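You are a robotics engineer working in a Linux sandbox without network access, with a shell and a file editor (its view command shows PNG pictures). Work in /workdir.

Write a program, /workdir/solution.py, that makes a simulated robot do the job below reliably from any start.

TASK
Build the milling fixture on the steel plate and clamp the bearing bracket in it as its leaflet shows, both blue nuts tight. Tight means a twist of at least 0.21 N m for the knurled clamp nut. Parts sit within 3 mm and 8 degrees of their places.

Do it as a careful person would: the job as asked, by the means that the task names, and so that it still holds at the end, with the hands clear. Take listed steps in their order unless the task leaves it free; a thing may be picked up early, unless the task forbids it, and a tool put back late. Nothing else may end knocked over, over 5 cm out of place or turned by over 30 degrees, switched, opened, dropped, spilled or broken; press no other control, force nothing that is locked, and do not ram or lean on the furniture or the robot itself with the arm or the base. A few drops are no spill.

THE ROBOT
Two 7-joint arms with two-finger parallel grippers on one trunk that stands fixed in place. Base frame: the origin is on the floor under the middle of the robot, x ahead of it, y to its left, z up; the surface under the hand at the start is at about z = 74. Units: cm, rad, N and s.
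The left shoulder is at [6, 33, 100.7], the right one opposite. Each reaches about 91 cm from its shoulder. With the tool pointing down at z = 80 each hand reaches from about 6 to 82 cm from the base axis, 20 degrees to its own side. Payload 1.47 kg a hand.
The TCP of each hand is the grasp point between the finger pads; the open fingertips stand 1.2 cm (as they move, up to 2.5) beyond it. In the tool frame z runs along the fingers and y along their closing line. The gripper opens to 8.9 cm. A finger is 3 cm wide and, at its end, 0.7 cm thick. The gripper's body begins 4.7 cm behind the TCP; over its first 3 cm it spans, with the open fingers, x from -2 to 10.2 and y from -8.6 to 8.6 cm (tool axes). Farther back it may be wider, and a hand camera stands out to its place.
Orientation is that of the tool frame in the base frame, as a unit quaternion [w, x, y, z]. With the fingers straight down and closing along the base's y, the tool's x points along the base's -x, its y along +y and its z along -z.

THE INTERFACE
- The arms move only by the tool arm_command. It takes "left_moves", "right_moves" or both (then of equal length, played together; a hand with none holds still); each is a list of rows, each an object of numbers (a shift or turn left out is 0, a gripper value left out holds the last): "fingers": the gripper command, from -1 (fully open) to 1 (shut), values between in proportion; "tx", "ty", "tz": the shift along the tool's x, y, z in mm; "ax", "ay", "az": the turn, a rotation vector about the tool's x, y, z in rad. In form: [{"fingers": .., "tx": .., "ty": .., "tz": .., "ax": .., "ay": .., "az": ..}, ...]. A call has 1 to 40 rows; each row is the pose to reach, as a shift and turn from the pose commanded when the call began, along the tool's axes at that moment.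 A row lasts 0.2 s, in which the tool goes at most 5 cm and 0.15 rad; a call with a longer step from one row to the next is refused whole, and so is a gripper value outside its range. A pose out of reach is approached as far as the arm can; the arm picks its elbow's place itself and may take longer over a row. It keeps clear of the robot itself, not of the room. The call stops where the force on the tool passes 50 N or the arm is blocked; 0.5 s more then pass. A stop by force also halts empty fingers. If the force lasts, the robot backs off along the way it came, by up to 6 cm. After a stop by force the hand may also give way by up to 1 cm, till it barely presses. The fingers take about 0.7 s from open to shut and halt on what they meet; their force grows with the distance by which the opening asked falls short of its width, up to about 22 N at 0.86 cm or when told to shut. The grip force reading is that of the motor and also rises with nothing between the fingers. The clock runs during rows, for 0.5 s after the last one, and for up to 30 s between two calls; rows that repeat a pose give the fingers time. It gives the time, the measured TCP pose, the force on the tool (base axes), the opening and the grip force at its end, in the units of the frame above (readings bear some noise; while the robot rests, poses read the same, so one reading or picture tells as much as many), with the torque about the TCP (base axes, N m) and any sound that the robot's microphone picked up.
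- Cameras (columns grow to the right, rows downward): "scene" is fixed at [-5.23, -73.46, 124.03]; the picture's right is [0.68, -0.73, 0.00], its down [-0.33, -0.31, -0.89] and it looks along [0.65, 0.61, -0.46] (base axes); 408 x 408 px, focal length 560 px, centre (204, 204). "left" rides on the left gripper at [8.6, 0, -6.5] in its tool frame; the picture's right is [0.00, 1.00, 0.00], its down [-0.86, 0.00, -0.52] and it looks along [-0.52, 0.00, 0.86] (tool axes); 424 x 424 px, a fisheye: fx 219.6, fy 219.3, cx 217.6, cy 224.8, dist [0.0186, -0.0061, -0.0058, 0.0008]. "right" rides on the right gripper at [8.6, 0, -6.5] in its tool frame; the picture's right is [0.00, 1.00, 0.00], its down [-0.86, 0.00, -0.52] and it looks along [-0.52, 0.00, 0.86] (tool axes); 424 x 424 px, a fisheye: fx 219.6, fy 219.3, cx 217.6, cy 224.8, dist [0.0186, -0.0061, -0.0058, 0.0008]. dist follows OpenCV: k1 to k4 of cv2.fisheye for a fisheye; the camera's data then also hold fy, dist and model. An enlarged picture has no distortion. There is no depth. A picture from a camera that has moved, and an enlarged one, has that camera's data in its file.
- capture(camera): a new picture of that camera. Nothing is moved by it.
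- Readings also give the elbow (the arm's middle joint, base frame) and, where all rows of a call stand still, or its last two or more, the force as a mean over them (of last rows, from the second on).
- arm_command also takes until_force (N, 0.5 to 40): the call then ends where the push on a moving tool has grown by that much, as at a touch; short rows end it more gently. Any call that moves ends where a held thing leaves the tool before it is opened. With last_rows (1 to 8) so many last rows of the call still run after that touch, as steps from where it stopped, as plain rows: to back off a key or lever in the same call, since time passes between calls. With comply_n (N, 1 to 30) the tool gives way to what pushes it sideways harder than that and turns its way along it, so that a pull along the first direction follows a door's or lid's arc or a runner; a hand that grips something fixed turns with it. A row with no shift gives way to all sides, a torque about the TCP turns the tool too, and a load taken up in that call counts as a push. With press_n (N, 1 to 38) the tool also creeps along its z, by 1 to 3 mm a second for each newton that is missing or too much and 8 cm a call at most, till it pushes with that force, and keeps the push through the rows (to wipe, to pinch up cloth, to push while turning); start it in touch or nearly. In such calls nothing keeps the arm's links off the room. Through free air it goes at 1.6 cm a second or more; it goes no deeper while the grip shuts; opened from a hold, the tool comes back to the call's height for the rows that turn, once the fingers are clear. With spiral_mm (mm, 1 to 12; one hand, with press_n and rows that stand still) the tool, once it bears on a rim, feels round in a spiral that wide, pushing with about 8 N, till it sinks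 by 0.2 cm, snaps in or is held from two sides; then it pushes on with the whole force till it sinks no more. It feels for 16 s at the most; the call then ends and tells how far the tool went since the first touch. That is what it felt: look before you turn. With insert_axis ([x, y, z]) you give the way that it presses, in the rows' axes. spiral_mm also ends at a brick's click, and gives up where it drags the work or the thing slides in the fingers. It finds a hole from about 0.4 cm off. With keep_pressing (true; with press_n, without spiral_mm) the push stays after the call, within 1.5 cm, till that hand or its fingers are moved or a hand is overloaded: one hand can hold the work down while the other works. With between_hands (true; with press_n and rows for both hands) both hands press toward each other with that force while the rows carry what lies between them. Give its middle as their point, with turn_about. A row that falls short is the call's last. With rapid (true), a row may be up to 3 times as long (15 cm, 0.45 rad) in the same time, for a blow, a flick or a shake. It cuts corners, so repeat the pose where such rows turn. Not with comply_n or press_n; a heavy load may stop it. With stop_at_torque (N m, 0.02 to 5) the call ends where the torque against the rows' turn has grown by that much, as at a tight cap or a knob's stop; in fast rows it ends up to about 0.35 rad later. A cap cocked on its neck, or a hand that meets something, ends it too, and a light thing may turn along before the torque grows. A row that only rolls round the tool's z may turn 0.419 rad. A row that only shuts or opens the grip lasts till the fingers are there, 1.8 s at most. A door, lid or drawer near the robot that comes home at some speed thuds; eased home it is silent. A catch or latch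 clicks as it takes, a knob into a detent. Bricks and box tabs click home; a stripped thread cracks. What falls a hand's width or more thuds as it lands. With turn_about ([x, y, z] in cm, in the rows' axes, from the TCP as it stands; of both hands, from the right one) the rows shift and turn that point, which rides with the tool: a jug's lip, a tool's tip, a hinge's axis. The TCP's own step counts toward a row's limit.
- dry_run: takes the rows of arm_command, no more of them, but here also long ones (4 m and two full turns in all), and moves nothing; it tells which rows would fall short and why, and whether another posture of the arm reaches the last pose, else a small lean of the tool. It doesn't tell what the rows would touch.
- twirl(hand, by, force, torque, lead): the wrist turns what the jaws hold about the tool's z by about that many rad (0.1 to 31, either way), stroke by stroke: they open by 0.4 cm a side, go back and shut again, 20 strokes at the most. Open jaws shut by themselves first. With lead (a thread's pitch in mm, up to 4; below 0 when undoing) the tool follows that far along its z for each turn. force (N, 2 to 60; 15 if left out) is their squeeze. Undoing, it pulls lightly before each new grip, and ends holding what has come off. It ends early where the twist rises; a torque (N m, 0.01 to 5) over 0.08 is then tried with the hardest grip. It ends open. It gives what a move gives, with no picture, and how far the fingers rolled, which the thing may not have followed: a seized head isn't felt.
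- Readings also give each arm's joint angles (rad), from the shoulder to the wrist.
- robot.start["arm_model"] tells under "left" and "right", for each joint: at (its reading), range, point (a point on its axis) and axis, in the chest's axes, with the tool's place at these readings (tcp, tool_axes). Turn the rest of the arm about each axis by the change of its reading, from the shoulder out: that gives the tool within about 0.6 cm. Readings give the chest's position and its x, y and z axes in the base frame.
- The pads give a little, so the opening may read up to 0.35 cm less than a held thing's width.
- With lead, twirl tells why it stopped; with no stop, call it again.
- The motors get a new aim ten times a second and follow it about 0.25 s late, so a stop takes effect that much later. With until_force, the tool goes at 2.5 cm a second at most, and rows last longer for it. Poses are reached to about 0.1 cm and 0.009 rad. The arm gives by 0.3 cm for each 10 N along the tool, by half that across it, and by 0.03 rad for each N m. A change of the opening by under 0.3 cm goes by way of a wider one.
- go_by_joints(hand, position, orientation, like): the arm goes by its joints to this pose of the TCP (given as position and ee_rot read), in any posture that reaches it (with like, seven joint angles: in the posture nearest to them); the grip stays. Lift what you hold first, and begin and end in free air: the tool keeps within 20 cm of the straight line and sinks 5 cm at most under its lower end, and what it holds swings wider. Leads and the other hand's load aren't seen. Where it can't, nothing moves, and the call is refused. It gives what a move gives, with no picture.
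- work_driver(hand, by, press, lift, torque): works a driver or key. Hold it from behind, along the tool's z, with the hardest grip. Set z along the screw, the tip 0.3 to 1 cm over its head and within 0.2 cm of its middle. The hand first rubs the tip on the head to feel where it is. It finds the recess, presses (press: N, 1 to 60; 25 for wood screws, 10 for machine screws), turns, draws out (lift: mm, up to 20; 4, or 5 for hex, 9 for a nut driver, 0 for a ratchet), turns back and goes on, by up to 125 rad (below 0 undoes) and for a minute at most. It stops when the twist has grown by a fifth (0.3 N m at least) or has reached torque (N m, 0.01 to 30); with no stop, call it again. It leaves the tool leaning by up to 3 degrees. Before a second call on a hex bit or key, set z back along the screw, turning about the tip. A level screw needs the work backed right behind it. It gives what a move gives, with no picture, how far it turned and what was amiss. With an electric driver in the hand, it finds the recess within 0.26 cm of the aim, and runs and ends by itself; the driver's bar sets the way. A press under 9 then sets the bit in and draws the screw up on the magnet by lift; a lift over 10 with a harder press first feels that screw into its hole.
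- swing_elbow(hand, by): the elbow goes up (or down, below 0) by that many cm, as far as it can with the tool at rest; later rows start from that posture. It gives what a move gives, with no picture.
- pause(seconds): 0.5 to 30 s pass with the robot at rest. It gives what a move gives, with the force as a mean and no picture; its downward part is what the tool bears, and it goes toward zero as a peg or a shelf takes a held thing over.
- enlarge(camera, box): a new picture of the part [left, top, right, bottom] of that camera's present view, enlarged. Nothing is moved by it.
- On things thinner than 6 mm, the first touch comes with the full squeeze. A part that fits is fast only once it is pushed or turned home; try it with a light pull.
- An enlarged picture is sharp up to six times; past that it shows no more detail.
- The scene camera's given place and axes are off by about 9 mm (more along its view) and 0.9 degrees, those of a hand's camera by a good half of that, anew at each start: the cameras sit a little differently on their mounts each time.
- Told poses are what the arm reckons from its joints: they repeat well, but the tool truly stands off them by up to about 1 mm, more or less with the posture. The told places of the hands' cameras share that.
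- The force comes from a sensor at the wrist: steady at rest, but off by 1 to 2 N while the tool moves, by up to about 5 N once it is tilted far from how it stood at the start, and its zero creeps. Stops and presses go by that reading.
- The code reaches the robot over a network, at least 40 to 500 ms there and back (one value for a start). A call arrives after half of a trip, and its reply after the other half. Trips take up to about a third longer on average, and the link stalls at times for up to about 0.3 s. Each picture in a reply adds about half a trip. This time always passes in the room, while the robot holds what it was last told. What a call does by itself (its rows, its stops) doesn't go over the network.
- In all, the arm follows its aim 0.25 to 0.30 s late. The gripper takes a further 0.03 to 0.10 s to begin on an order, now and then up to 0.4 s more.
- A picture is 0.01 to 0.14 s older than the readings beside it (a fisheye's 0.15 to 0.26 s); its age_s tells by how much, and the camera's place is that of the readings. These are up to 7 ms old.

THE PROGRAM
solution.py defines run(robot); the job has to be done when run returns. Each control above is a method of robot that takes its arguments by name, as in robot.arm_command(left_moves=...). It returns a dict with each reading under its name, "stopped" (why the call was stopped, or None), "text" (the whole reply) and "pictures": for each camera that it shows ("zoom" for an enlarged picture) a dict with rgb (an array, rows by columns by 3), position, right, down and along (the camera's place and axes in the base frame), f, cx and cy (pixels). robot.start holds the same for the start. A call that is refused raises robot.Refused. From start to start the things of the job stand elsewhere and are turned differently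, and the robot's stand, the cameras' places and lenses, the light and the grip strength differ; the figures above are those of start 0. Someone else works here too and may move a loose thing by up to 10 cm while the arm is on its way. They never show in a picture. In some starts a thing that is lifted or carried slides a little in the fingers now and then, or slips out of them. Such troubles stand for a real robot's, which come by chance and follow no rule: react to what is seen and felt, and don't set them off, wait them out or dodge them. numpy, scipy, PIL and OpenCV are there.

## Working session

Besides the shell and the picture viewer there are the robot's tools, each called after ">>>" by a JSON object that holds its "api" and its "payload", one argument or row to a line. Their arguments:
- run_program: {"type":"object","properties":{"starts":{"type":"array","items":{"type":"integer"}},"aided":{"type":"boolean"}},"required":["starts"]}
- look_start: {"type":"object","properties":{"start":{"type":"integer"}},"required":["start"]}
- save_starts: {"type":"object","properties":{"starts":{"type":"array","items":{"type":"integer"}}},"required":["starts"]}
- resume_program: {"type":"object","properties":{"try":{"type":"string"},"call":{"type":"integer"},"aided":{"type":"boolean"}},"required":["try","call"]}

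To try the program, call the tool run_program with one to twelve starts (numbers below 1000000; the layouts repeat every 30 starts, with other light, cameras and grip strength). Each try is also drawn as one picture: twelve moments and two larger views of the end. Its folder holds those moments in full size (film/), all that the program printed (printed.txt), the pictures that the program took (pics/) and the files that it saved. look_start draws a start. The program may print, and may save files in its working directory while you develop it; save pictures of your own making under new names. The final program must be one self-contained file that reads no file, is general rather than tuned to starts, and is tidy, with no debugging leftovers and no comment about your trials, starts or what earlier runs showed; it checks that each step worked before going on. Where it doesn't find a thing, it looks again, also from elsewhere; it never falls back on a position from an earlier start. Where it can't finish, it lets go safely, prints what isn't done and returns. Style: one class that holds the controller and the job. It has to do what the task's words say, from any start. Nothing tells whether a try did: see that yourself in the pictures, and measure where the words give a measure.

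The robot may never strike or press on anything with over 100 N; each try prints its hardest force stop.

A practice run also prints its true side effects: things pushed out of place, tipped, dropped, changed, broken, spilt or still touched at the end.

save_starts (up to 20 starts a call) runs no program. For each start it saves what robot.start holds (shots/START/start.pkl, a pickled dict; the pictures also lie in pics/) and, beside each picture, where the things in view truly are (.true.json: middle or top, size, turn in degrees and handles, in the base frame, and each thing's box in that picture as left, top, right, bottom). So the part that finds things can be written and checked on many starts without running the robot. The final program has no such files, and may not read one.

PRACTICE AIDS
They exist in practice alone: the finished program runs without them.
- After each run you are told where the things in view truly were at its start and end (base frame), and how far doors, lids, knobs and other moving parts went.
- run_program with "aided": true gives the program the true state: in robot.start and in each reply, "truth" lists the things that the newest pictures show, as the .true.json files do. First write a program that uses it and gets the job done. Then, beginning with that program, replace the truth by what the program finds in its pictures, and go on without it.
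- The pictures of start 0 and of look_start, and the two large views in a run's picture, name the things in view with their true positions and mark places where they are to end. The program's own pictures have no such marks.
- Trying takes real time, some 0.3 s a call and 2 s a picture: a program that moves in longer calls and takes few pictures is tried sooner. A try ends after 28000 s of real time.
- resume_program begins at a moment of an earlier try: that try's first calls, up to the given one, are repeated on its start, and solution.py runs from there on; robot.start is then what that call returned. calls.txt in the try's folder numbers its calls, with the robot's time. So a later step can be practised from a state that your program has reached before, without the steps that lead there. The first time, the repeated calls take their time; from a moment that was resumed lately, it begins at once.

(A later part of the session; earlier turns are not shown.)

```bash
cd /workdir && cat dev/src/b_vision.py
```

```text
# ---------------------------------------------------------------- pictures

CHANCE, COLOUR_WEIGHT = 0.2, 0.3


def red_patches(rgb):
    """For each pixel, how deep it lies in a reddish patch, and how deep the middle of that patch lies."""
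    red, green, blue = np.moveaxis(rgb + 4, -1, 0)
    mask = np.uint8((red > 1.25 * green) & (blue > 0.78 * green))
    count, patch = cv2.connectedComponents(mask)
    depth = np.minimum(cv2.distanceTransform(mask, cv2.DIST_L2, 3), 999)
    deepest = np.zeros(count, np.float32)
    np.maximum.at(deepest, patch[::3, ::3], depth[::3, ::3])
    return np.dstack([depth, deepest[patch]])


def on_rag(patches, scale):
    """Whether these samples of the red patches are of the rag, which is wider than any part and may hide one."""
    return (patches[..., 0] > 0.08 * scale) & (patches[..., 1] > 1.4 * scale)


def make_view(picture, tool, width, mount, white):
    """A picture with its camera's pose and its field of edge directions, scaled by the picture's own noise."""
    rgb = picture["rgb"]
    smooth = cv2.GaussianBlur(rgb.astype(np.float32), (0, 0), 1.1)
    gx, gy = (cv2.Sobel(smooth, -1, *order, scale=1 / 8) for order in ((1, 0), (0, 1)))
    xx, yy, xy = ((a * b).sum(2) for a, b in ((gx, gx), (gy, gy), (gx, gy)))
    noise = np.float32(np.percentile((xx + yy)[::3, ::3], 35) + 0.03)
    u, _, vt = np.linalg.svd(np.array([picture["right"], picture["down"], picture["along"]]).T)
    told = frame(picture["position"], u @ vt)
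    balanced = smooth / np.float32(white)
    return Record(rgb=balanced, grain=np.dstack([xx - yy, 2 * xy]) / noise, patches=red_patches(balanced), told=told,
                  pose=told @ mount, f=picture["f"], centre=np.array([picture["cx"], picture["cy"]]) - 0.5,
                  tool=tool, width=width)


def to_pixels(view, points, camera=None):
    camera = view.pose if camera is None else camera
    local = (points - camera[:3, 3]) @ camera[:3, :3]
    return view.centre + view.f * local[..., :2] / np.maximum(local[..., 2:], 0.1)


def sample(image, pixels):
    return cv2.remap(image, pixels.astype(np.float32), None, cv2.INTER_LINEAR)


def overhead(view, middle, radius, size=480):
    """The view as if its camera looked straight down, cut to what lies within radius of a point."""
    pose = frame(view.pose[:3, 3], TOOL_DOWN)
    x, y, depth = apply(invert(pose), middle)
    f = size * depth / (2 * radius)
    centre = size / 2 - f * np.array([x, y]) / depth
    rays = np.dstack([*((np.mgrid[:size, :size][::-1] - centre[:, None, None] + 0.5) / f), np.ones((size, size))])
    pixels = to_pixels(view, apply(pose, 50 * rays)).astype(np.float32)
    picture = dict(rgb=cv2.remap(view.rgb, pixels, None, cv2.INTER_LINEAR, borderMode=cv2.BORDER_REFLECT), f=f, cx=centre[0],
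                   cy=centre[1], position=pose[:3, 3], right=pose[:3, 0], down=pose[:3, 1], along=pose[:3, 2])
    return make_view(picture, view.tool, view.width, np.eye(4), np.ones(3))


def colour_mask(view, colour):
    red, green, blue = np.moveaxis(view.rgb + 4, -1, 0)
    redness, blueness = np.log(red / green), np.log(blue / green)
    neutral = (redness > -0.13) & (redness < 0.13) & (blueness > -0.2) & (blueness < 0.22)
    dark = (green < 0.68 * np.median(green)) & (blueness > 0.01)
    yellow = blueness < np.interp(green, (200, 250), (-0.42, -0.12))
    return {"gold": yellow & (redness < 0.5), "red": redness > 0.5, "blue": blueness > 0.25,
            "black": neutral & dark, "steel": neutral & ~dark, "grey": neutral, "glare": neutral & (green > 225)}[colour]


def silhouette(view, pieces, grow=0):
    mask = np.zeros(view.rgb.shape[:2], np.uint8)
    for piece in pieces:
        cv2.fillConvexPoly(mask, cv2.convexHull(np.clip(to_pixels(view, piece), -9999, 9999).astype(np.int32)), 1)
    return cv2.dilate(mask, np.ones((2 * grow + 1,) * 2, np.uint8)) > 0


def behind_fingers(view, points):
    local = apply(invert(view.tool), np.vstack([points, view.pose[:3, 3]]))
    starts, rays = local[:-1, None], local[-1] - local[:-1, None] + 1e-9
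    boxes = np.sort(finger_boxes(view.width + 0.1)) + [[-0.15, 0.15], [0, 0], [-3, 0.15]]
    crossings = np.sort((boxes - starts[..., None]) / rays[..., None])
    return (np.maximum(crossings[..., 0].max(2), 0) < np.minimum(crossings[..., 1].min(2), 1)).any(1)


def outline(view, shape, pose):
    """The visible edge points of a shape, with their pixels and their normals in the picture."""
    edges = edges_facing(shape, apply(invert(pose), view.pose[:3, 3]))
    points = apply(pose, edges[:, :3])
    pixels = to_pixels(view, points)
    along = to_pixels(view, apply(pose, edges[:, :3] + 0.01 * edges[:, 3:])) - pixels
    length = np.linalg.norm(along, axis=1) + 1e-9
    keep = (pixels > 4).all(1) & (pixels < np.array(view.rgb.shape[1::-1]) - 5).all(1)
    keep &= (length > 0.3 * np.median(length)) & ~behind_fingers(view, points)
    return edges[keep, :3], pixels[keep], along[keep, ::-1] * [-1, 1] / length[keep, None]


def match(view, shape, pose, reach):
    """For each edge point of the shape, the likeliest edge of the picture within reach of it."""
    points, pixels, normals = outline(view, shape, pose)
    scale = view.f / apart(pose, view.pose)
    offset = weight = hidden = np.zeros(0, bool)
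    if len(points):
        hidden = on_rag(sample(view.patches, pixels[None])[0], scale)
        span = max(2.5, reach * scale)
        steps = np.arange(-int(span) - 1, int(span) + 2)
        grain = sample(view.grain, pixels[:, None] + steps[:, None] * normals[:, None])
        nx, ny = normals.T[..., None]
        edge = np.sqrt(np.maximum(grain[..., 0] * (nx * nx - ny * ny) + grain[..., 1] * 2 * nx * ny, 0))
        low, mid, high = edge[:, :-2], edge[:, 1:-1], edge[:, 2:]
        clear = mid ** 2 / (mid ** 2 + 16) * ((mid > low) & (mid >= high))
        best = np.argmax(clear * mid ** 0.25 * np.exp(-(steps[1:-1] / span) ** 2), 1)
        low, mid, high, weight = (a[np.arange(len(best)), best] for a in (low, mid, high, clear))
        offset = steps[best + 1] + np.clip(0.5 * (high - low) / np.maximum(2 * mid - low - high, 1e-6), -0.5, 0.5)
    return Record(view=view, points=points, found=pixels + offset[:, None] * normals, normals=normals,
                  weight=weight * ~hidden, offset=offset, scale=scale, hidden=hidden)


def misfit(matched, pose, camera=None):
    pixels = to_pixels(matched.view, apply(pose, matched.points), camera)
    return ((pixels - matched.found) * matched.normals).sum(1) / matched.scale


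def solve(residuals, start, weight, tolerance, spread):
    """One step of robust least squares, for unknowns that are expected within spread of zero."""
    errors = residuals(start)
    slope = np.array([(residuals(start + step) - errors) / 1e-4 for step in 1e-4 * np.eye(len(start))]).T
    prior = np.diag(1 / np.square(spread))
    step = np.zeros(len(start))
    for _ in range(3):
        trust = weight / (1 + ((errors + slope @ step) / tolerance) ** 2) ** 2 / (2 * tolerance) ** 2
        step = -np.linalg.solve(slope.T @ (trust[:, None] * slope) + prior, slope.T @ (trust * errors) + prior @ start)
    return start + step


def fit(views, shape, pose, spread, reaches=(0.25, 0.2, 0.12, 0.08, 0.05), axes=np.eye(3)):
    """The nearby pose that suits one or two views best. spread: the likely shifts along and turns about the axes.
    Two views may disagree by a small shift, as the arm knows its own place only so well."""
    pivot = frame(pose[:3, 3], axes)
    local = invert(pivot) @ pose
    sides = np.arange(len(views)) - (len(views) - 1) / 2

    def poses(values):
        return [frame(side * values[6:]) @ pivot @ nudge(values[:6]) @ local for side in sides]

    step = np.zeros(9)
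    for reach in reaches:
        found = [match(view, shape, seen, reach) for view, seen in zip(views, poses(step))]
        step = solve(lambda values: np.concatenate(list(map(misfit, found, poses(values)))), step,
                     np.concatenate([m.weight for m in found]), max(reach / 2, 1.2 / found[0].scale), [*spread, 0.03, 0.03, 0.03])
    return pivot @ nudge(step[:6]) @ local


def support(views, shape, pose):
    """For each edge point in each view, from 0 to 1, how well the picture bears it out."""
    found = [match(view, shape, pose if len(views) == 1 else fit([view], shape, pose, [0.05] * 3 + [1e-4] * 3, (0.12, 0.07)), 0.05)
             for view in views]
    return np.concatenate([m.weight * np.exp(-0.5 * (m.offset / max(1.2, 0.03 * m.scale)) ** 2) + CHANCE * m.hidden
                           for m in found] + [[0]])


def painted(view, colour):
    """Where the view shows what may be a part of this colour."""
    shades = {"gold": ("gold", "glare"), "steel": ("grey",), "black": ("grey",)}.get(colour, (colour,))
    return np.any([colour_mask(view, shade) for shade in shades], 0)


def centre_surround(pieces, size, rim):
    """A kernel for the mean within pieces given in pixels, less the mean over a rim round them."""
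    inside = np.zeros(size, np.uint8)
    for piece in pieces:
        cv2.fillConvexPoly(inside, cv2.convexHull(np.rint(piece).astype(np.int32)), 1)
    around = cv2.dilate(inside, np.ones((2 * rim + 1,) * 2, np.uint8)) - inside
    return np.float32(inside / max(inside.sum(), 1) - around / max(around.sum(), 1))


def contrast(views, kind, pose):
    """How much more of a part's colour shows within its silhouette than round it."""
    kernels = [centre_surround([to_pixels(view, apply(pose, piece)) for piece in kind.shape.pieces], view.rgb.shape[:2],
                               round(0.35 * view.f / apart(pose, view.pose))) for view in views]
    return np.mean([kernel[painted(view, kind.colour)].sum() for view, kernel in zip(views, kernels)])


def likely_poses(views, shape, middle, turns, shifts, count, detail, weigh=None, colour=None):
    """The best shift from the middle for each of the turns, best first, by correlating edge directions, and the colour
    if it is given. detail: pixels to a cm; weigh: gives for a turn how plausible each of the shifts is."""
    tables = []
    for view in views:
        shrink = min(1.0, detail * np.linalg.norm(middle - view.pose[:3, 3]) / view.f)
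        field = view.grain / (np.linalg.norm(view.grain, axis=2, keepdims=True) + 16)
        if colour:
            field = np.dstack([field, np.float32(painted(view, colour))])
        field = cv2.resize(cv2.GaussianBlur(field, (0, 0), 0.9 / shrink), None, fx=shrink, fy=shrink,
                           interpolation=cv2.INTER_AREA)
        cells = np.rint((to_pixels(view, middle + shifts) + 0.5) * shrink - 0.5).astype(int)
        tables.append((view, shrink, cv2.split(field), *np.clip(cells, 0, np.array(field.shape[1::-1]) - 1).T))
    ranked = []
    for axes in turns:
        score = np.zeros(len(shifts))
        for view, shrink, fields, columns, rows in tables:
            _, pixels, normals = outline(view, shape, frame(middle, axes))
            cells = np.rint((pixels - to_pixels(view, middle)) * shrink).astype(int)
            rim = round(0.35 * detail) if colour else 0
            half = np.abs(cells).max(initial=1) + rim
            stamp = np.zeros((3, 2 * half + 1, 2 * half + 1), np.float32)
            stamp[:2, cells[:, 1] + half, cells[:, 0] + half] = normals[:, 0] ** 2 - normals[:, 1] ** 2, 2 * normals.prod(1)
            size = np.square(stamp).sum() + 1
            if colour:
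                pieces = [(to_pixels(view, middle + piece @ axes.T) - to_pixels(view, middle)) * shrink for piece in shape.pieces]
                stamp[2] = COLOUR_WEIGHT * size * centre_surround([piece + half for piece in pieces], stamp.shape[1:], rim)
            agreement = sum(cv2.filter2D(field, -1, layer, borderType=cv2.BORDER_CONSTANT)
                            for field, layer in zip(fields, stamp))
            score += agreement[rows, columns] / np.sqrt(size)
        score *= weigh(axes) if weigh else 1
        ranked.append((score.max(), frame(middle + shifts[score.argmax()], axes)))
    return [pose for _, pose in sorted(ranked, key=lambda entry: -entry[0])[:count]]


def best_supported(views, shape, poses):
    return max(poses, key=lambda pose: (support(views, shape, pose) - CHANCE).sum())


def locate(view, shape, pose, spread, axes=np.eye(3), turns=((0, 0, 0),)):
    """Like fit, for one view, but first tries all shifts within three spreads and all the turns about the axes."""
    shifts = lattice(*(spaced(-3 * side, 3 * side, 0.035) for side in spread[:2]), [0]) @ axes.T
    attitudes = [turn(*(axes @ angles)) @ pose[:3, :3] for angles in turns]
    guesses = likely_poses([view], shape, pose[:3, 3], attitudes, shifts, 3, detail=28)
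    poses = [fit([view], shape, guess, spread, (0.1, 0.07, 0.05), axes) for guess in guesses]
    return best_supported([view], shape, poses + [fit([view], shape, pose, spread, axes=axes)])


def clarity(views, kind, pose):
    """From 0 to about 1, how well edges and colour show a part of this kind here; 0 where the colour is wrong."""
    pieces = [apply(pose, piece) for piece in kind.shape.pieces]
    coloured = [painted(view, kind.colour)[silhouette(view, pieces)] for view in views]
    if np.concatenate(coloured + [[0]]).mean() < 0.12:
        return 0.0
    return support(views, kind.shape, pose).mean() + COLOUR_WEIGHT * np.clip(contrast(views, kind, pose) - 0.25, 0, 0.4)


def plate_in(view, plate, window, headings=(0,)):
    """The plate's pose by one view of a camera that is not yet calibrated, and how well the view supports it."""
    shifts = lattice(*[spaced(-window, window, 0.2)] * 2, [0])
    turns = [turn(z=heading) @ plate[:3, :3] for heading in headings]
    guesses = [likely_poses([view], PLATE, plate[:3, 3] + rise * UP, turns, shifts, 1, detail=5)[0] for rise in spaced(-1.6, 1.6, 0.8)]
    poses = [fit([view], PLATE, guess, [2, 2, 2, 0.03, 0.03, 0.1], (0.8, 0.6, 0.5, 0.3, 0.15, 0.08, 0.05)) for guess in guesses]
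    pose = best_supported([view], PLATE, poses)
    return pose, support([view], PLATE, pose).mean()


def calibrate(views, plate):
    """From views of the plate by one hand: the plate's pose, and how that hand's camera truly sits."""
    seen = [(view, *plate_in(view, plate, 3.0)) for view in views]
    found = [match(view, PLATE, pose, 0.05) for view, pose, shown in seen if shown > 0.6]
    if len(found) < 3:
        raise RuntimeError("the plate did not show well enough")

    def poses(values):
        return plate @ frame(values[6:9], turn(z=values[9])), nudge(values[:6])

    def residuals(values):
        pose, mount = poses(values)
        return np.concatenate([misfit(m, pose, m.view.told @ mount) for m in found])

    weight = np.concatenate([m.weight * (np.abs(m.offset) < 1.5) for m in found])
    values = np.zeros(10)
    for tolerance in (3, 0.5, 0.2, 0.2):
        values = solve(residuals, values, 10 * weight * tolerance ** 2, tolerance, [0.5] * 3 + [0.012] * 3 + [2, 2, 0.02, 0.1])
    return poses(values)


# ---------------------------------------------------------------- maps of the bench, in the plate's frame

CELL, MAP_CORNER, MAP_SHAPE = 0.15, np.array([-60.0, -39.0]), (500, 800)
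MARGINS = [(0.15, 0.1), (0.45, 0.2), (0.75, 0.4), (1.5, 1.0)]
TALLEST_LOOSE = 2.4


def disc(radius):
    size = 2 * round(radius) + 1
    return cv2.getStructuringElement(cv2.MORPH_ELLIPSE, (size, size))


def map_points(height, stride):
    rows, columns = np.mgrid[:MAP_SHAPE[0]:stride, :MAP_SHAPE[1]:stride]
    return np.dstack([MAP_CORNER[0] + CELL * columns, MAP_CORNER[1] + CELL * rows, np.full(rows.shape, height)])


def map_cells(points):
    cells = np.clip(np.rint((points[..., :2] - MAP_CORNER) / CELL).astype(int), 0, np.array(MAP_SHAPE[::-1]) - 1)
    return cells[..., 1], cells[..., 0]


def with_pieces(heights, pieces):
    heights = heights.copy()
    for piece in pieces:
        mask = np.zeros(MAP_SHAPE, np.uint8)
        cv2.fillConvexPoly(mask, cv2.convexHull(np.int32(map_cells(piece)[::-1]).T.copy()), 1)
        heights[(mask > 0) & (heights < piece[:, 2].max())] = piece[:, 2].max()
    return heights


def with_margins(heights):
    """The map grown sideways and upward by each of the margins. The last one also clears parts not yet seen."""
    layers = np.array([cv2.dilate(heights, disc(side / CELL)) + above for side, above in MARGINS])
    layers[-1] = np.maximum(layers[-1], TALLEST_LOOSE + 0.6)
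    return layers


def collides(layers, tools, points, levels):
    """For each tool pose in the plate's frame, whether any of its points is under the map of that point's level."""
    hits = [np.zeros(0, bool)]
    for first in range(0, len(tools), 400):
        some = tools[first:first + 400]
        moved = points @ some[:, :3, :3].transpose(0, 2, 1) + some[:, None, :3, 3]
        hits.append((moved[..., 2] < layers[(levels, *map_cells(moved))]).any(1))
    return np.concatenate(hits)


def backdrop(views, plate):
    """The heights of the leaflet and the rag behind the board, rising from where the views show their front edges."""
    points = map_points(TABLE, 1)
    heights = np.full(MAP_SHAPE, TABLE, np.float32)
    pixels = [to_pixels(view, apply(plate, points)) for view in views]
    unseen = ~np.any([sample(np.ones(view.rgb.shape[:2], np.uint8), at) for view, at in zip(views, pixels)], 0)
    for colour, gap, slope, tallest in (("grey", 2.5, 2.4, 27), ("red", 0, 1.5, 3.2)):
        seen = np.any([sample(np.uint8(colour_mask(view, colour)), at) for view, at in zip(views, pixels)], 0)
        seen = np.uint8((seen | unseen) & (points[..., 1] > 11) & (np.abs(points[..., 0]) < TABLE_SIDE - 4))
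        seen = cv2.morphologyEx(cv2.morphologyEx(seen, cv2.MORPH_CLOSE, disc(2)), cv2.MORPH_OPEN, disc(1.6 / CELL)) & ~unseen
        depth = CELL * np.cumsum(cv2.morphologyEx(np.maximum.accumulate(seen), cv2.MORPH_CLOSE, disc(gap / CELL)), 0)
        heights = np.maximum(heights, TABLE + np.minimum(slope * depth, tallest))
    return heights.astype(np.float32)


def telltale(view, plate, kind, known, thorough):
    """For each pixel, how much it looks like a part of this kind that is none of the known pieces.
    Steel on the plate or the rack shows only by its contrast, which a thorough search heeds."""
    def covered(pieces, grow=3):
        return silhouette(view, [apply(plate, piece) for piece in pieces], grow)

    mask = np.float32(colour_mask(view, kind.colour))
    pale = [PLATE.pieces[0], RACK_BLOCK]
    if kind.colour == "gold":
        mask += 0.45 * colour_mask(view, "glare") * ~covered(pale)
    if kind.colour == "steel":
        grey = view.rgb[..., 1] + 4
        stark = np.abs(np.log(grey / cv2.medianBlur(np.uint8(grey.clip(0, 255)), 45))) > 0.3
        tops = cv2.erode(np.uint8(covered([block[block[:, 2] > BOARD] for block in pale], 0)), disc(4))
        mask = np.where(covered(pale), np.float32(0.8 * thorough) * stark * tops * ~covered(HOLES + UPRIGHTS), mask)
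        mask[covered([LETTERING], 0)] *= 0.3
    fingers = [apply(view.tool, lattice(*box)) for box in finger_boxes(view.width)]
    return mask * ~(silhouette(view, known, 3) | silhouette(view, fingers, 20) | covered([LABEL_BLOCK]))


def sightings(views, plate, kind, known, open_ground, thorough):
    """Places in the plate's frame, likeliest first, where the views show a patch of this kind's colour and size."""
    stride = 2
    points = map_points(-0.6, stride)
    inner, outer = (disc((kind.radius + extra) / CELL / stride).astype(np.float32) for extra in (0, 1.2))
    score, density = np.zeros((2, *points.shape[:2]), np.float32)
    for view in views:
        mask = telltale(view, plate, kind, known, thorough)
        pixels = to_pixels(view, apply(plate, points))
        eye = apply(invert(plate), view.pose[:3, 3])
        below = eye + (points - eye) * (TABLE - eye[2]) / (points[..., 2:] - eye[2])
        on_table = (below[..., 1] > TABLE_FRONT) & (np.abs(below[..., 0]) < TABLE_SIDE) & open_ground[::stride, ::stride]
        seen = sample(cv2.blur(mask, (3, 3)), pixels) * on_table * (CELL * stride) ** 2 / kind.area
        within, around = (cv2.filter2D(seen, -1, kernel, borderType=cv2.BORDER_CONSTANT) for kernel in (inner, outer))
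        central = 1 - 0.3 * np.minimum(np.linalg.norm(pixels / mask.shape[::-1] - 0.5, axis=2), 1)
        alone = np.minimum(within, 1) * within / (2 * around - within + 0.01) * central
        better = alone > score
        score[better] = alone[better]
        density[better] = cv2.GaussianBlur(seen, (0, 0), 0.5 * kind.radius / CELL / stride)[better]
    found = []
    while score.max() > 0.2 and len(found) < 12:
        distance = np.linalg.norm(points - points.reshape(-1, 3)[score.argmax()], axis=2)
        weight = (density * score)[distance < 0.8 * kind.radius] ** 4
        found.append(np.average(points[distance < 0.8 * kind.radius], 0, weight + 1e-30))
        score[distance < kind.radius + 0.8] = 0
    return found
```

```bash
cd /workdir && sed -n 1,440p dev/src/c_robot.py
```

```text
# ---------------------------------------------------------------- the controller and the job

ROW_KEYS = ("tx", "ty", "tz", "ax", "ay", "az")
SEARCH_ORDER = ("clamp nut", "heel post", "rest pad", "clamping strap", "bearing bracket", "thick washer", "locating pin")
SURVEY = [(x, y) for i, x in enumerate((32, 16, 0, -16, -32)) for y in (-16, 6)[::(-1) ** i]]
SIDE_VIEWS = [(3, -5.5, 11), (3, 5.5, 11)]
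SURE, FOUND, STILL_THERE = 0.5, 0.37, 0.3
TIGHT, TIGHTEN_TO = 0.21, 0.32
THREAD_PITCH, THREAD_LENGTH, NUT_SEAT = 0.125, 0.78, PLATE_TOP + NUT_HEIGHT


class FixtureBuilder:
    """Drives the robot through the job. A step that does not work out raises RuntimeError and is tried afresh."""

    def __init__(self, robot):
        self.robot = robot
        self.readings = dict(robot.start)
        self.kit = make_kit()
        self.hand = "right"
        self.commanded = {hand: course_of(self.tool(hand), 0) for hand in SHOULDERS}
        self.mount = {hand: np.eye(4) for hand in SHOULDERS}
        self.white = {hand: np.ones(3) for hand in SHOULDERS}
        self.plate = frame((66, -4, PLATE_TOP), turn(z=-np.pi / 2))
        self.bench = with_pieces(np.full(MAP_SHAPE, TABLE, np.float32), [BOARD_BLOCK, RACK_BLOCK, PLATE.pieces[0]])
        self.floor = with_pieces(cv2.erode(self.bench, disc(2)), PEGS)
        self.backdrop = np.float32(TABLE + np.clip(2.4 * (map_points(0, 1)[..., 1] - 11.5), 0, 27))
        self.parts = []
        self.held = None
        self.last_seen = {}
        self.barred = []
        self.awkward = []

    # ------------------------------------------------------------ moving

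    def tool(self, hand=None):
        w, x, y, z = self.readings[(hand or self.hand) + "_ee_rot"]
        return frame(self.readings[(hand or self.hand) + "_position"], Rotation.from_quat([x, y, z, w]).as_matrix())

    def reading(self, name):
        return self.readings[f"{self.hand}_{name}"]

    def rows(self, courses):
        """The courses as rows of the arm's commands, with turns that run on smoothly past half a turn."""
        rows, last = [], np.zeros(3)
        for course in courses:
            step = invert(tool_pose(self.commanded[self.hand])) @ tool_pose(course)
            short = Rotation.from_matrix(step[:3, :3]).as_rotvec()
            long = short * (1 - 2 * np.pi / (np.linalg.norm(short) + 1e-9))
            last = short if np.linalg.norm(short - last) <= np.linalg.norm(long - last) else long
            rows.append(dict(zip(ROW_KEYS, np.r_[10 * step[:3, 3], last].tolist())))
        return rows

    def command(self, control, aim, **arguments):
        """Calls a control, keeps track of the course that the hand was last told, and tells whether it got to its aim."""
        try:
            self.readings.update(control(**arguments))
        except self.robot.Refused as refusal:
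            raise RuntimeError(f"a move was refused: {refusal}") from refusal
        measured = course_of(self.tool(), (self.commanded[self.hand][3] + aim[3]) / 2)
        usual = np.repeat([0.12, 0.012], 3)
        arrived = not self.readings["stopped"] and (np.abs(measured - aim) < 6 * usual).all()
        self.commanded[self.hand] = aim + 0.25 * np.clip(measured - aim, -usual, usual) if arrived else measured
        if self.held and self.reading("gripper_width") < 0.4:
            part, self.held = self.held, None
            self.lose(part, self.tool() @ part.grip)
            self.set_fingers(part.width + FINGER_PLAY)
            raise RuntimeError(f"the {part.kind.name} slipped out of the fingers")
        return arrived

    def play(self, courses, **options):
        """Runs the hand through the courses, one to a row. Tells whether it arrived."""
        for first in range(0, len(courses), 40):
            some = courses[first:first + 40]
            if not self.command(self.robot.arm_command, some[-1], **{self.hand + "_moves": self.rows(some)}, **options):
                return False
        return True

    def glide(self, tool, pace=2.0, **options):
        """Goes straight to a nearby tool pose by pace cm a row."""
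        start = self.commanded[self.hand]
        end = course_of(tool, start[3])
        return self.play(subdivide([start, end, end], pace, 0.1), **options)

    def set_fingers(self, width):
        row = {"fingers": float(np.clip(1 - 2 * width / FULL_OPENING, -1, 1))}
        self.command(self.robot.arm_command, self.commanded[self.hand], **{self.hand + "_moves": [row]})

    def reaches(self, waypoints):
        reply = self.robot.dry_run(**{self.hand + "_moves": self.rows(subdivide(waypoints, 30, 0.8)[:40])})
        return not reply.get(self.hand + " hand would fall short")

    def bearing(self, point):
        return np.arctan2(*(point - SHOULDERS[self.hand])[1::-1])

    def course_to(self, tool):
        return course_of(tool, self.bearing(tool[:3, 3]))

    def route(self, end):
        """Waypoints to a course: up, across where nothing stands in the way and the arm reaches, and down."""
        start = self.commanded[self.hand]
        points = np.vstack(hand_points(self.reading("gripper_width")))
        if self.held:
            points = np.vstack([points, apply(self.held.grip, self.held.kind.skin)])
        layers = self.obstacles(self.held)

        def blocked(tools):
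            return collides(layers, invert(self.plate) @ tools, points, 3)

        def moved(course, height, inward=0):
            return np.r_[course[:2] - turn(z=self.bearing(course[:3]))[:2, 0] * inward, max(course[2], height), course[3:]]

        rises = spaced(0, 25, 0.25)
        tops = [moved(course, course[2] + rises[blocked(np.array([raised(tool_pose(course), rise) for rise in rises])).argmin()])
                for course in (start, end)]
        for inward, lift in product((0, 4, 9, 15), (0, 1, 2, 3.5, 5, 8, 12, 17, 23)):
            across = [tops[0], *(moved(top, min(tops[0][2], tops[1][2]) + lift, inward) for top in tops), tops[1]]
            tools = np.array([tool_pose(course) for course in subdivide(across, 1.5, 0.1)])
            if np.isfinite(arm_strain(self.hand, tools, swing_limit=np.pi, slack=0.6)).all() and not blocked(tools).any():
                return [start, *across, end]
        return None

    def go(self, tool, onward=()):
        """Goes to a tool pose if the arm can get there and then to each onward pose. Else gives the pose that fails."""
        end = self.course_to(tool)
        waypoints = self.route(end)
        later = [self.course_to(pose) for pose in onward]
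        if waypoints is None or not self.reaches(waypoints + later):
            passed = sum(self.reaches(waypoints + later[:count]) for count in range(1, len(later))) if waypoints else 0
            return onward[passed] if onward else tool
        steps = subdivide(waypoints[:2], 2.5, 0.14) + subdivide(waypoints[1:-1], 4.5, 0.14)
        if not self.play(steps + subdivide([waypoints[-2], end, end], 2.5, 0.14)):
            raise RuntimeError("the hand was stopped on its way")
        for _ in range(2):
            if apart(self.tool(), tool) > 0.15:
                self.play([end] * 2)
                self.commanded[self.hand] = course_of(self.tool(), end[3])
        return None

    def travel(self, tool, hand, onward=()):
        """Takes a hand to a tool pose, with the other one out of the way. A pose that it cannot reach is barred."""
        if hand != self.hand:
            self.park()
            self.hand = hand
        failed = self.go(tool, onward)
        if failed is not None and not self.held:
            self.park()
            failed = self.go(tool, onward)
        if failed is not None:
            self.barred.append((hand, failed))
        return failed is None

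    def unwind(self):
        """Takes the hand to its parking place by the joints, into the posture that leaves them the most room."""
        parked = PARKED[self.hand]
        x, y, z, w = Rotation.from_matrix(tool_pose(parked)[:3, :3]).as_quat().tolist()
        self.commanded[self.hand] = parked
        try:
            self.command(self.robot.go_by_joints, parked, hand=self.hand, position=parked[:3].tolist(),
                         orientation=[w, x, y, z], like=ELBOW_UP)
        except RuntimeError:
            self.commanded[self.hand] = self.course_to(self.tool())

    def parked(self):
        return apart(self.tool(), tool_pose(PARKED[self.hand])) < 2

    def park(self):
        if not self.parked():
            with suppress(RuntimeError):
                self.go(tool_pose(PARKED[self.hand]))
        for rise, inward in () if self.parked() else ((4, 0), (8, 12)):
            self.glide(frame(turn(z=self.bearing(self.tool()[:3, 3])) @ [-inward, 0, rise]) @ self.tool())
        if not self.parked() or np.abs(self.reading("joint angles"))[[2, 4]].max() > 0.6:
            self.unwind()
        if not self.parked():
            raise RuntimeError("the hand found no way back")

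    # ------------------------------------------------------------ what stands where

    def pieces(self, parts):
        return [apply(part.pose, piece) for part in parts for piece in part.kind.shape.pieces]

    def obstacles(self, without=None):
        others = self.pieces(part for part in self.parts if part is not without)
        pieces = [NEXT_BENCH, *UPRIGHTS, *(apply(invert(self.plate), piece) for piece in others)]
        return with_margins(with_pieces(np.maximum(self.bench, self.backdrop), pieces))

    def effort(self, hand, tools):
        cost = arm_strain(hand, tools)
        for barred_hand, barred in self.barred:
            if barred_hand == hand:
                alike = np.einsum("nij,ij->n", tools[:, :3, :3], barred[:3, :3]) > 1 + 2 * np.cos(0.3)
                cost[alike & (np.linalg.norm(tools[:, :3, 3] - barred[:3, 3], axis=1) < 3)] = np.inf
        return cost

    def clearance_cost(self, layers, tools, width):
        """Nothing where the hand has room to hold and let go this width, more where it is tight, infinite if too tight."""
        tools = invert(self.plate) @ tools
        cost = np.zeros(len(tools))
        hands = map(hand_points, (width + FINGER_PLAY, width))
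        for (fingers, body), (extra, penalty) in product(hands, ((0, np.inf), (1, 0.4))):
            levels = np.repeat([extra, 1 + extra], [len(fingers), len(body)])
            still = np.flatnonzero(np.isfinite(cost))
            cost[still[collides(layers, tools[still], np.vstack([fingers, body]), levels)]] += penalty
        return cost

    def heights_over_floor(self, kind, axes, middles):
        """How high each point of a part's skin would be over the bench, for each of these places of its middle."""
        points = apply(invert(self.plate), middles[..., None, :] + kind.skin @ axes.T)
        return points[..., 2] - self.floor[map_cells(points)]

    def loose(self, kind):
        return [part for part in self.parts if part.kind is kind and not part.placed]

    def missing(self, kind):
        return len(kind.places) - sum(part.kind is kind for part in self.parts)

    def forget(self, part):
        self.parts = [other for other in self.parts if other is not part]

    def lose(self, part, pose):
        self.forget(part)
        self.last_seen[part.kind.name] = pose[:3, 3]

    def set_aside(self, part):
        """Forgets a part, and has searches try all other spots before this one."""
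        self.forget(part)
        self.awkward.append(part.pose[:3, 3])

    # ------------------------------------------------------------ looking

    def look(self, point, radius):
        """An enlarged picture of what lies within radius of a point, by the working hand's camera."""
        lens = self.robot.start["pictures"][self.hand]
        x, y, z = apply(invert(self.tool() @ CAMERA @ self.mount[self.hand]), point)
        off_axis = np.hypot(x, y) + 1e-9
        middle = np.array([lens["cx"], lens["cy"]]) + lens["f"] * np.arctan2(off_axis, z) * np.array([x, y]) / off_axis
        half = max(35, lens["f"] * np.arctan(radius / np.hypot(off_axis, z)))
        box = np.clip(np.r_[middle - half, middle + half], 0, lens["rgb"].shape[0]).astype(int).tolist()
        picture = self.robot.enlarge(camera=self.hand, box=box)["pictures"]["zoom"]
        return make_view(picture, self.tool(), self.reading("gripper_width"), self.mount[self.hand], self.white[self.hand])

    def view_from(self, point, offset, pitch, radius, hand=None, heading=None, swing=0.0):
        """Looks at a point with the tool as nearly as it can at this pitch and with the point at this offset from it."""
        layers = self.obstacles()
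        options = lattice(np.arange(0, 1.01, 0.1), (1, 1.25, 1.5), (0, -0.3, 0.3, -0.7, 0.7, -1.3, 1.3))
        wish = np.abs(options - [pitch, 1, 0]) @ [3, 3, 1.5]
        choices = []
        for side in [hand] if hand else SHOULDERS:
            ahead = np.arctan2(*(point - SHOULDERS[side])[1::-1]) + swing if heading is None else heading
            tools = np.array([tool_pose([*point, ahead + aside, tilt, 0]) @ frame(-scale * np.array(offset))
                              for tilt, scale, aside in options])
            costs = wish + self.effort(side, tools) + 0.8 * (side != self.hand) + 0.05 * abs(point[1] - SHOULDERS[side][1])
            costs[collides(layers, invert(self.plate) @ tools, np.vstack(hand_points(FULL_OPENING)), 3)] = np.inf
            choices += [(cost, side, tool) for cost, tool in zip(costs, tools) if np.isfinite(cost)]
        for _, side, tool in sorted(choices, key=lambda choice: choice[0])[:30]:
            if np.isfinite(self.effort(side, tool[None])[0]) and self.travel(tool, side):
                return self.look(point, radius)
        raise RuntimeError("no hand can get a view of that place")

    def find_plate(self):
        for x, y in ((48, -12), (52, -22), (52, 0)):
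            end = np.array([x, y, 104, 0, 0.3, 0])
            self.play(subdivide([self.commanded[self.hand], end, end], 4.5, 0.14))
            middle = np.array([x + 18, y + 8, PLATE_TOP])
            view = overhead(self.look(middle, 32), middle, 36)
            pose, shown = plate_in(view, frame(middle, self.plate[:3, :3]), 24, np.radians(np.arange(-21, 22, 3)))
            if shown > 0.6:
                self.plate = frame((*pose[:2, 3], PLATE_TOP), turn(z=np.arctan2(pose[1, 0], pose[0, 0])))
                return
        raise RuntimeError("the plate was not found")

    def calibrate_camera(self, hand):
        views = [self.view_from(self.plate[:3, 3], offset, pitch, 13, hand, swing=swing) for offset, pitch, swing in (
            ((1, 0, 14), 0.1, 0.7), ((0, 0, 18), 0.3, 0), ((2, 0, 13), 0.8, 0), ((1, 0, 14), 0.1, -0.7))]
        self.plate, self.mount[hand] = calibrate(views, self.plate)
        steel = apply(self.plate, lattice(range(-11, 12, 2), (-3, 3), [0]))[None]
        colours = np.vstack([sample(view.rgb, to_pixels(view, steel))[0] for view in views]) + 1
        self.white[hand] = self.white[hand] * np.median(colours / colours[:, 1:2], 0)

    def plate_as_seen(self):
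        """The plate's pose by the camera where it is now, which takes out the arm's own errors."""
        view = self.look(self.plate[:3, 3], 15)
        guesses = (self.plate, plate_in(view, self.plate, 1.5)[0])
        starts = [frame((*guess[:2, 3], PLATE_TOP), self.plate[:3, :3]) for guess in guesses]
        return best_supported([view], PLATE, [
            fit([view], PLATE, start, [0.2, 0.2, 0.1, 0.004, 0.004, 0.008], (0.4, 0.3, 0.2, 0.12, 0.08)) for start in starts])

    def survey(self, spots):
        """Views from above of spots given in the plate's frame."""
        return [self.view_from(apply(self.plate, (x, y, BOARD)), (0, 0, 22), 0.3, 14.5, heading=0) for x, y in spots]

    def take_stock(self, views, kinds, patience, thorough=False, doubting=False):
        """Takes a close look at what the views hint at, till no part of these kinds is missing or unsure.
        When doubting, also at what was taken for a loose part of another kind."""
        open_ground = cv2.dilate(self.backdrop, disc(2)) <= TABLE
        for kind in sorted(kinds, key=lambda kind: SEARCH_ORDER.index(kind.name)):
            known = self.pieces(part for part in self.parts if part.placed or part.kind is kind or not doubting)
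            spots = sightings(views, self.plate, kind, known, open_ground, thorough)[:self.missing(kind) + patience]
            for point in sorted((apply(self.plate, spot) for spot in spots), key=self.was_awkward):
                if self.missing(kind) or any(part.shown < SURE for part in self.loose(kind)):
                    self.identify(kind, self.over_bench(point))

    def was_awkward(self, point):
        return any(np.linalg.norm((point - other)[:2]) < 2.5 for other in self.awkward)

    def over_bench(self, point):
        return np.r_[point[:2], PLATE_TOP + self.bench[map_cells(apply(invert(self.plate), point))] + 1]

    def identify(self, kind, point):
        """Looks at a spot from two sides, and notes the part if one of this kind lies there."""
        for _ in range(2):
            views = [self.view_from(point, SIDE_VIEWS[0], 0, kind.radius + 2)]
            views.append(self.view_from(point, SIDE_VIEWS[1], self.commanded[self.hand][4], kind.radius + 2, self.hand))
            pose = self.recognise(views, kind, point)
            shown = clarity(views, kind, pose)
            if shown < STILL_THERE or np.linalg.norm(pose[:3, 3] - point) < 1.4:
                break
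            point = pose[:3, 3]
        if shown > FOUND:
            self.note(Record(kind=kind, pose=pose, shown=shown, placed=False, twist=0.0))

    def note(self, found):
        """Adds a part to those known, unless one that shows better is in the same spot or its kind is complete."""
        def within(a, b):
            return b.kind.shape.inside(apply(invert(b.pose) @ a.pose, 0.5 * a.kind.skin)).mean()

        rivals = [part for part in self.parts if apart(found.pose, part.pose) < (0.8 if part.placed else 1.3)
                  or within(found, part) > 0.25 or not part.placed and within(part, found) > 0.15]
        if all(found.shown > rival.shown and not rival.placed for rival in rivals):
            self.parts.append(found)
            for rival in rivals:
                self.lose(rival, rival.pose)
            if self.missing(found.kind) < 0:
                self.forget(min(self.loose(found.kind), key=lambda part: part.shown))

    def recognise(self, views, kind, point):
        """The pose near a point in which a part of this kind best explains the views, rather resting than floating."""
        def plausible(gap):
            return np.interp(gap, (-0.45, -0.25, 0.3, 0.5), (0, 1, 1, 0.65))

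        def weigh(axes):
            return plausible(self.heights_over_floor(kind, axes, point + level).min(1)[:, None] + rises).ravel()

        def gaps(pose):
            return self.heights_over_floor(kind, pose[:3, :3], pose[:3, 3])

        def merit(pose):
            evidence = support(views, kind.shape, pose) - CHANCE + COLOUR_WEIGHT * contrast(views, kind, pose)
            return evidence.sum() * plausible(gaps(pose).min())

        detail = min(14, 36 / kind.radius)
        reach = 1.2 + kind.radius / 3
        level, rises = lattice(*[spaced(-reach, reach, 1.4 / detail)] * 2, [0]), spaced(-2.4, 3.4, 0.2)
        shifts = (level[:, None] + rises[:, None] * UP).reshape(-1, 3)
        turns = [self.plate[:3, :3] @ axes for axes in kind.turns]
        guesses = likely_poses(views, kind.shape, point, turns, shifts, 6, detail, weigh, kind.colour if kind.round else None)
        poses = [fit(views, kind.shape, guess, [0.4] * 3 + [0.15] * 3, np.array([3.5, 2.8, 1.7, 1.1, 0.7]) * first)
                 for guess in guesses for first in (1 / detail, 0.5 / detail)]
        pose = max(poses, key=merit)
        if abs(pose[2, 2]) > np.cos(0.6):
            axes = turn(z=np.arctan2(pose[1, 0], pose[0, 0])) @ (np.eye(3) if pose[2, 2] > 0 else TOOL_DOWN)
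            flat = fit(views, kind.shape, frame(pose[:3, 3], axes), [0.3, 0.3, 0.3, 1e-4, 1e-4, 0.05], (0.15, 0.08, 0.05))
            if support(views, kind.shape, flat).mean() > 0.88 * support(views, kind.shape, pose).mean():
                pose = flat
        gap = gaps(pose)
        on_one_level = np.ptp(gap - apply(pose, kind.skin)[:, 2]) < 0.01
        return raised(pose, -gap.min()) if on_one_level and abs(gap.min()) < 0.35 else pose

    def search(self, kind, place):
        """Looks for a part of a kind: round where one was last, at the place that it was meant for, then all over."""
        point = self.last_seen.pop(kind.name, None)
        if point is not None:
            x, y, _ = apply(invert(self.plate), point)
            spots = [(x + dx, np.clip(y + dy, -18, 7)) for dx, dy in ((-5, -5), (5, 1))]
            self.take_stock(self.survey(spots), [kind], patience=2, thorough=True)
            for spot in (apply(self.plate, place[:3, 3]), self.over_bench(point)):
                if self.missing(kind):
                    self.identify(kind, spot)
        for doubting, (dx, dy) in enumerate(((7, 5), (-5, -3))):
            if not self.loose(kind):
                self.take_stock(self.survey([(x + dx, y + dy) for x, y in SURVEY]), [kind], 7, True, doubting)

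    # ------------------------------------------------------------ planning

    def over_stroke(self, costs, stroke):
        """For costs of evenly spaced spins, the worst within a clockwise stroke from each."""
        steps = round(stroke * costs.shape[-1] / (2 * np.pi))
        return np.max([np.roll(costs, step, -1) for step in range(steps + 1)], 0)

    def grasp_costs(self, hand, kind, pose, layers, stroke=0.0):
        """For a part at this pose, the cost of each grasp of its kind and the tool pose that has it."""
        grasps = kind.grasps
        tools = pose @ kind.alike[None] @ grasps.tools[:, None]
        costs = self.effort(hand, tools.reshape(-1, 4, 4)).reshape(tools.shape[:2])
        costs += 3 * tools[..., 2, 1] ** 2 + 20 * np.abs(kind.alike[:, 2, 1])
        for width in np.unique(grasps.widths):
            open_to = np.isfinite(costs) & (grasps.widths == width)[:, None]
            costs[open_to] += self.clearance_cost(layers, tools[open_to], width)
        costs = self.over_stroke(costs, stroke)
        return Record(costs=costs.min(1), tools=tools[np.arange(len(costs)), costs.argmin(1)])

    def grasp_tables(self, part, pose, layers, stroke=0.0):
        return {hand: self.grasp_costs(hand, part.kind, pose, layers, stroke) for hand in SHOULDERS}

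    def link(self, part, source, target):
        """The cheapest hand and grasp that suit two poses of a part."""
        grasps = part.kind.grasps
        totals = {hand: source[hand].costs + target[hand].costs + grasps.costs + 0.2 * (hand != self.hand)
                  for hand in SHOULDERS}
        hand = min(totals, key=lambda side: totals[side].min())
        best = totals[hand].argmin()
        return Record(cost=totals[hand][best], part=part, hand=hand, grasp=grasps.tools[best], width=grasps.widths[best],
                      tool=source[hand].tools[best], target=target[hand].tools[best], rest=None)

    def resting_poses(self, part):
        """Where a part can be set down on the board to be taken afresh: the upright poses, and those on its side."""
        kind = part.kind
        free = np.uint8(self.obstacles(part)[0] < BOARD + 0.2) * np.uint8(self.bench == BOARD)
        spots = lattice(range(-16, 17, 2), (-11, -13, -15), [0])
        room = CELL * cv2.distanceTransform(free, cv2.DIST_L2, 5)[map_cells(spots)]
        spot = spots[np.argmax(np.minimum(room, kind.radius + 3) - 0.03 * np.abs(apply(self.plate, spots)[:, 1]))]
        headings = [turn(z=heading) for heading in np.radians(np.arange(0, 360, 45))]
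        return [[self.plate @ frame(spot + UP * (BOARD - (kind.points @ axes[2]).min()), axes) for axes in attitudes]
                for attitudes in (headings[:1 if kind.round else 8], [axes @ turn(x=np.pi / 2) for axes in headings])]

    def plan_for(self, part, goal):
        """The first move of a part toward its goal: straight there if that is easy, else to a resting place.
        Where the fingers cannot get low enough to lay it on its side, it is let go from a little above."""
        layers = self.obstacles(part)
        here, there = self.grasp_tables(part, part.pose, layers), self.grasp_tables(part, goal, layers, part.kind.stroke)
        best = self.link(part, here, there)
        upright, lying = self.resting_poses(part)
        onward = [(0, there)]
        for rests, drops, worth in ((upright, [0], 4), (lying, (0, 0.4, 0.8, 1.2), 9)):
            for rest in rests if best.cost > worth else []:
                between = self.grasp_tables(part, rest, layers)
                remaining = 1 + min(30, *(cost + self.link(part, between, tables).cost for cost, tables in onward))
                if rests is upright:
                    onward.append((remaining, between))
                for drop in drops:
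```

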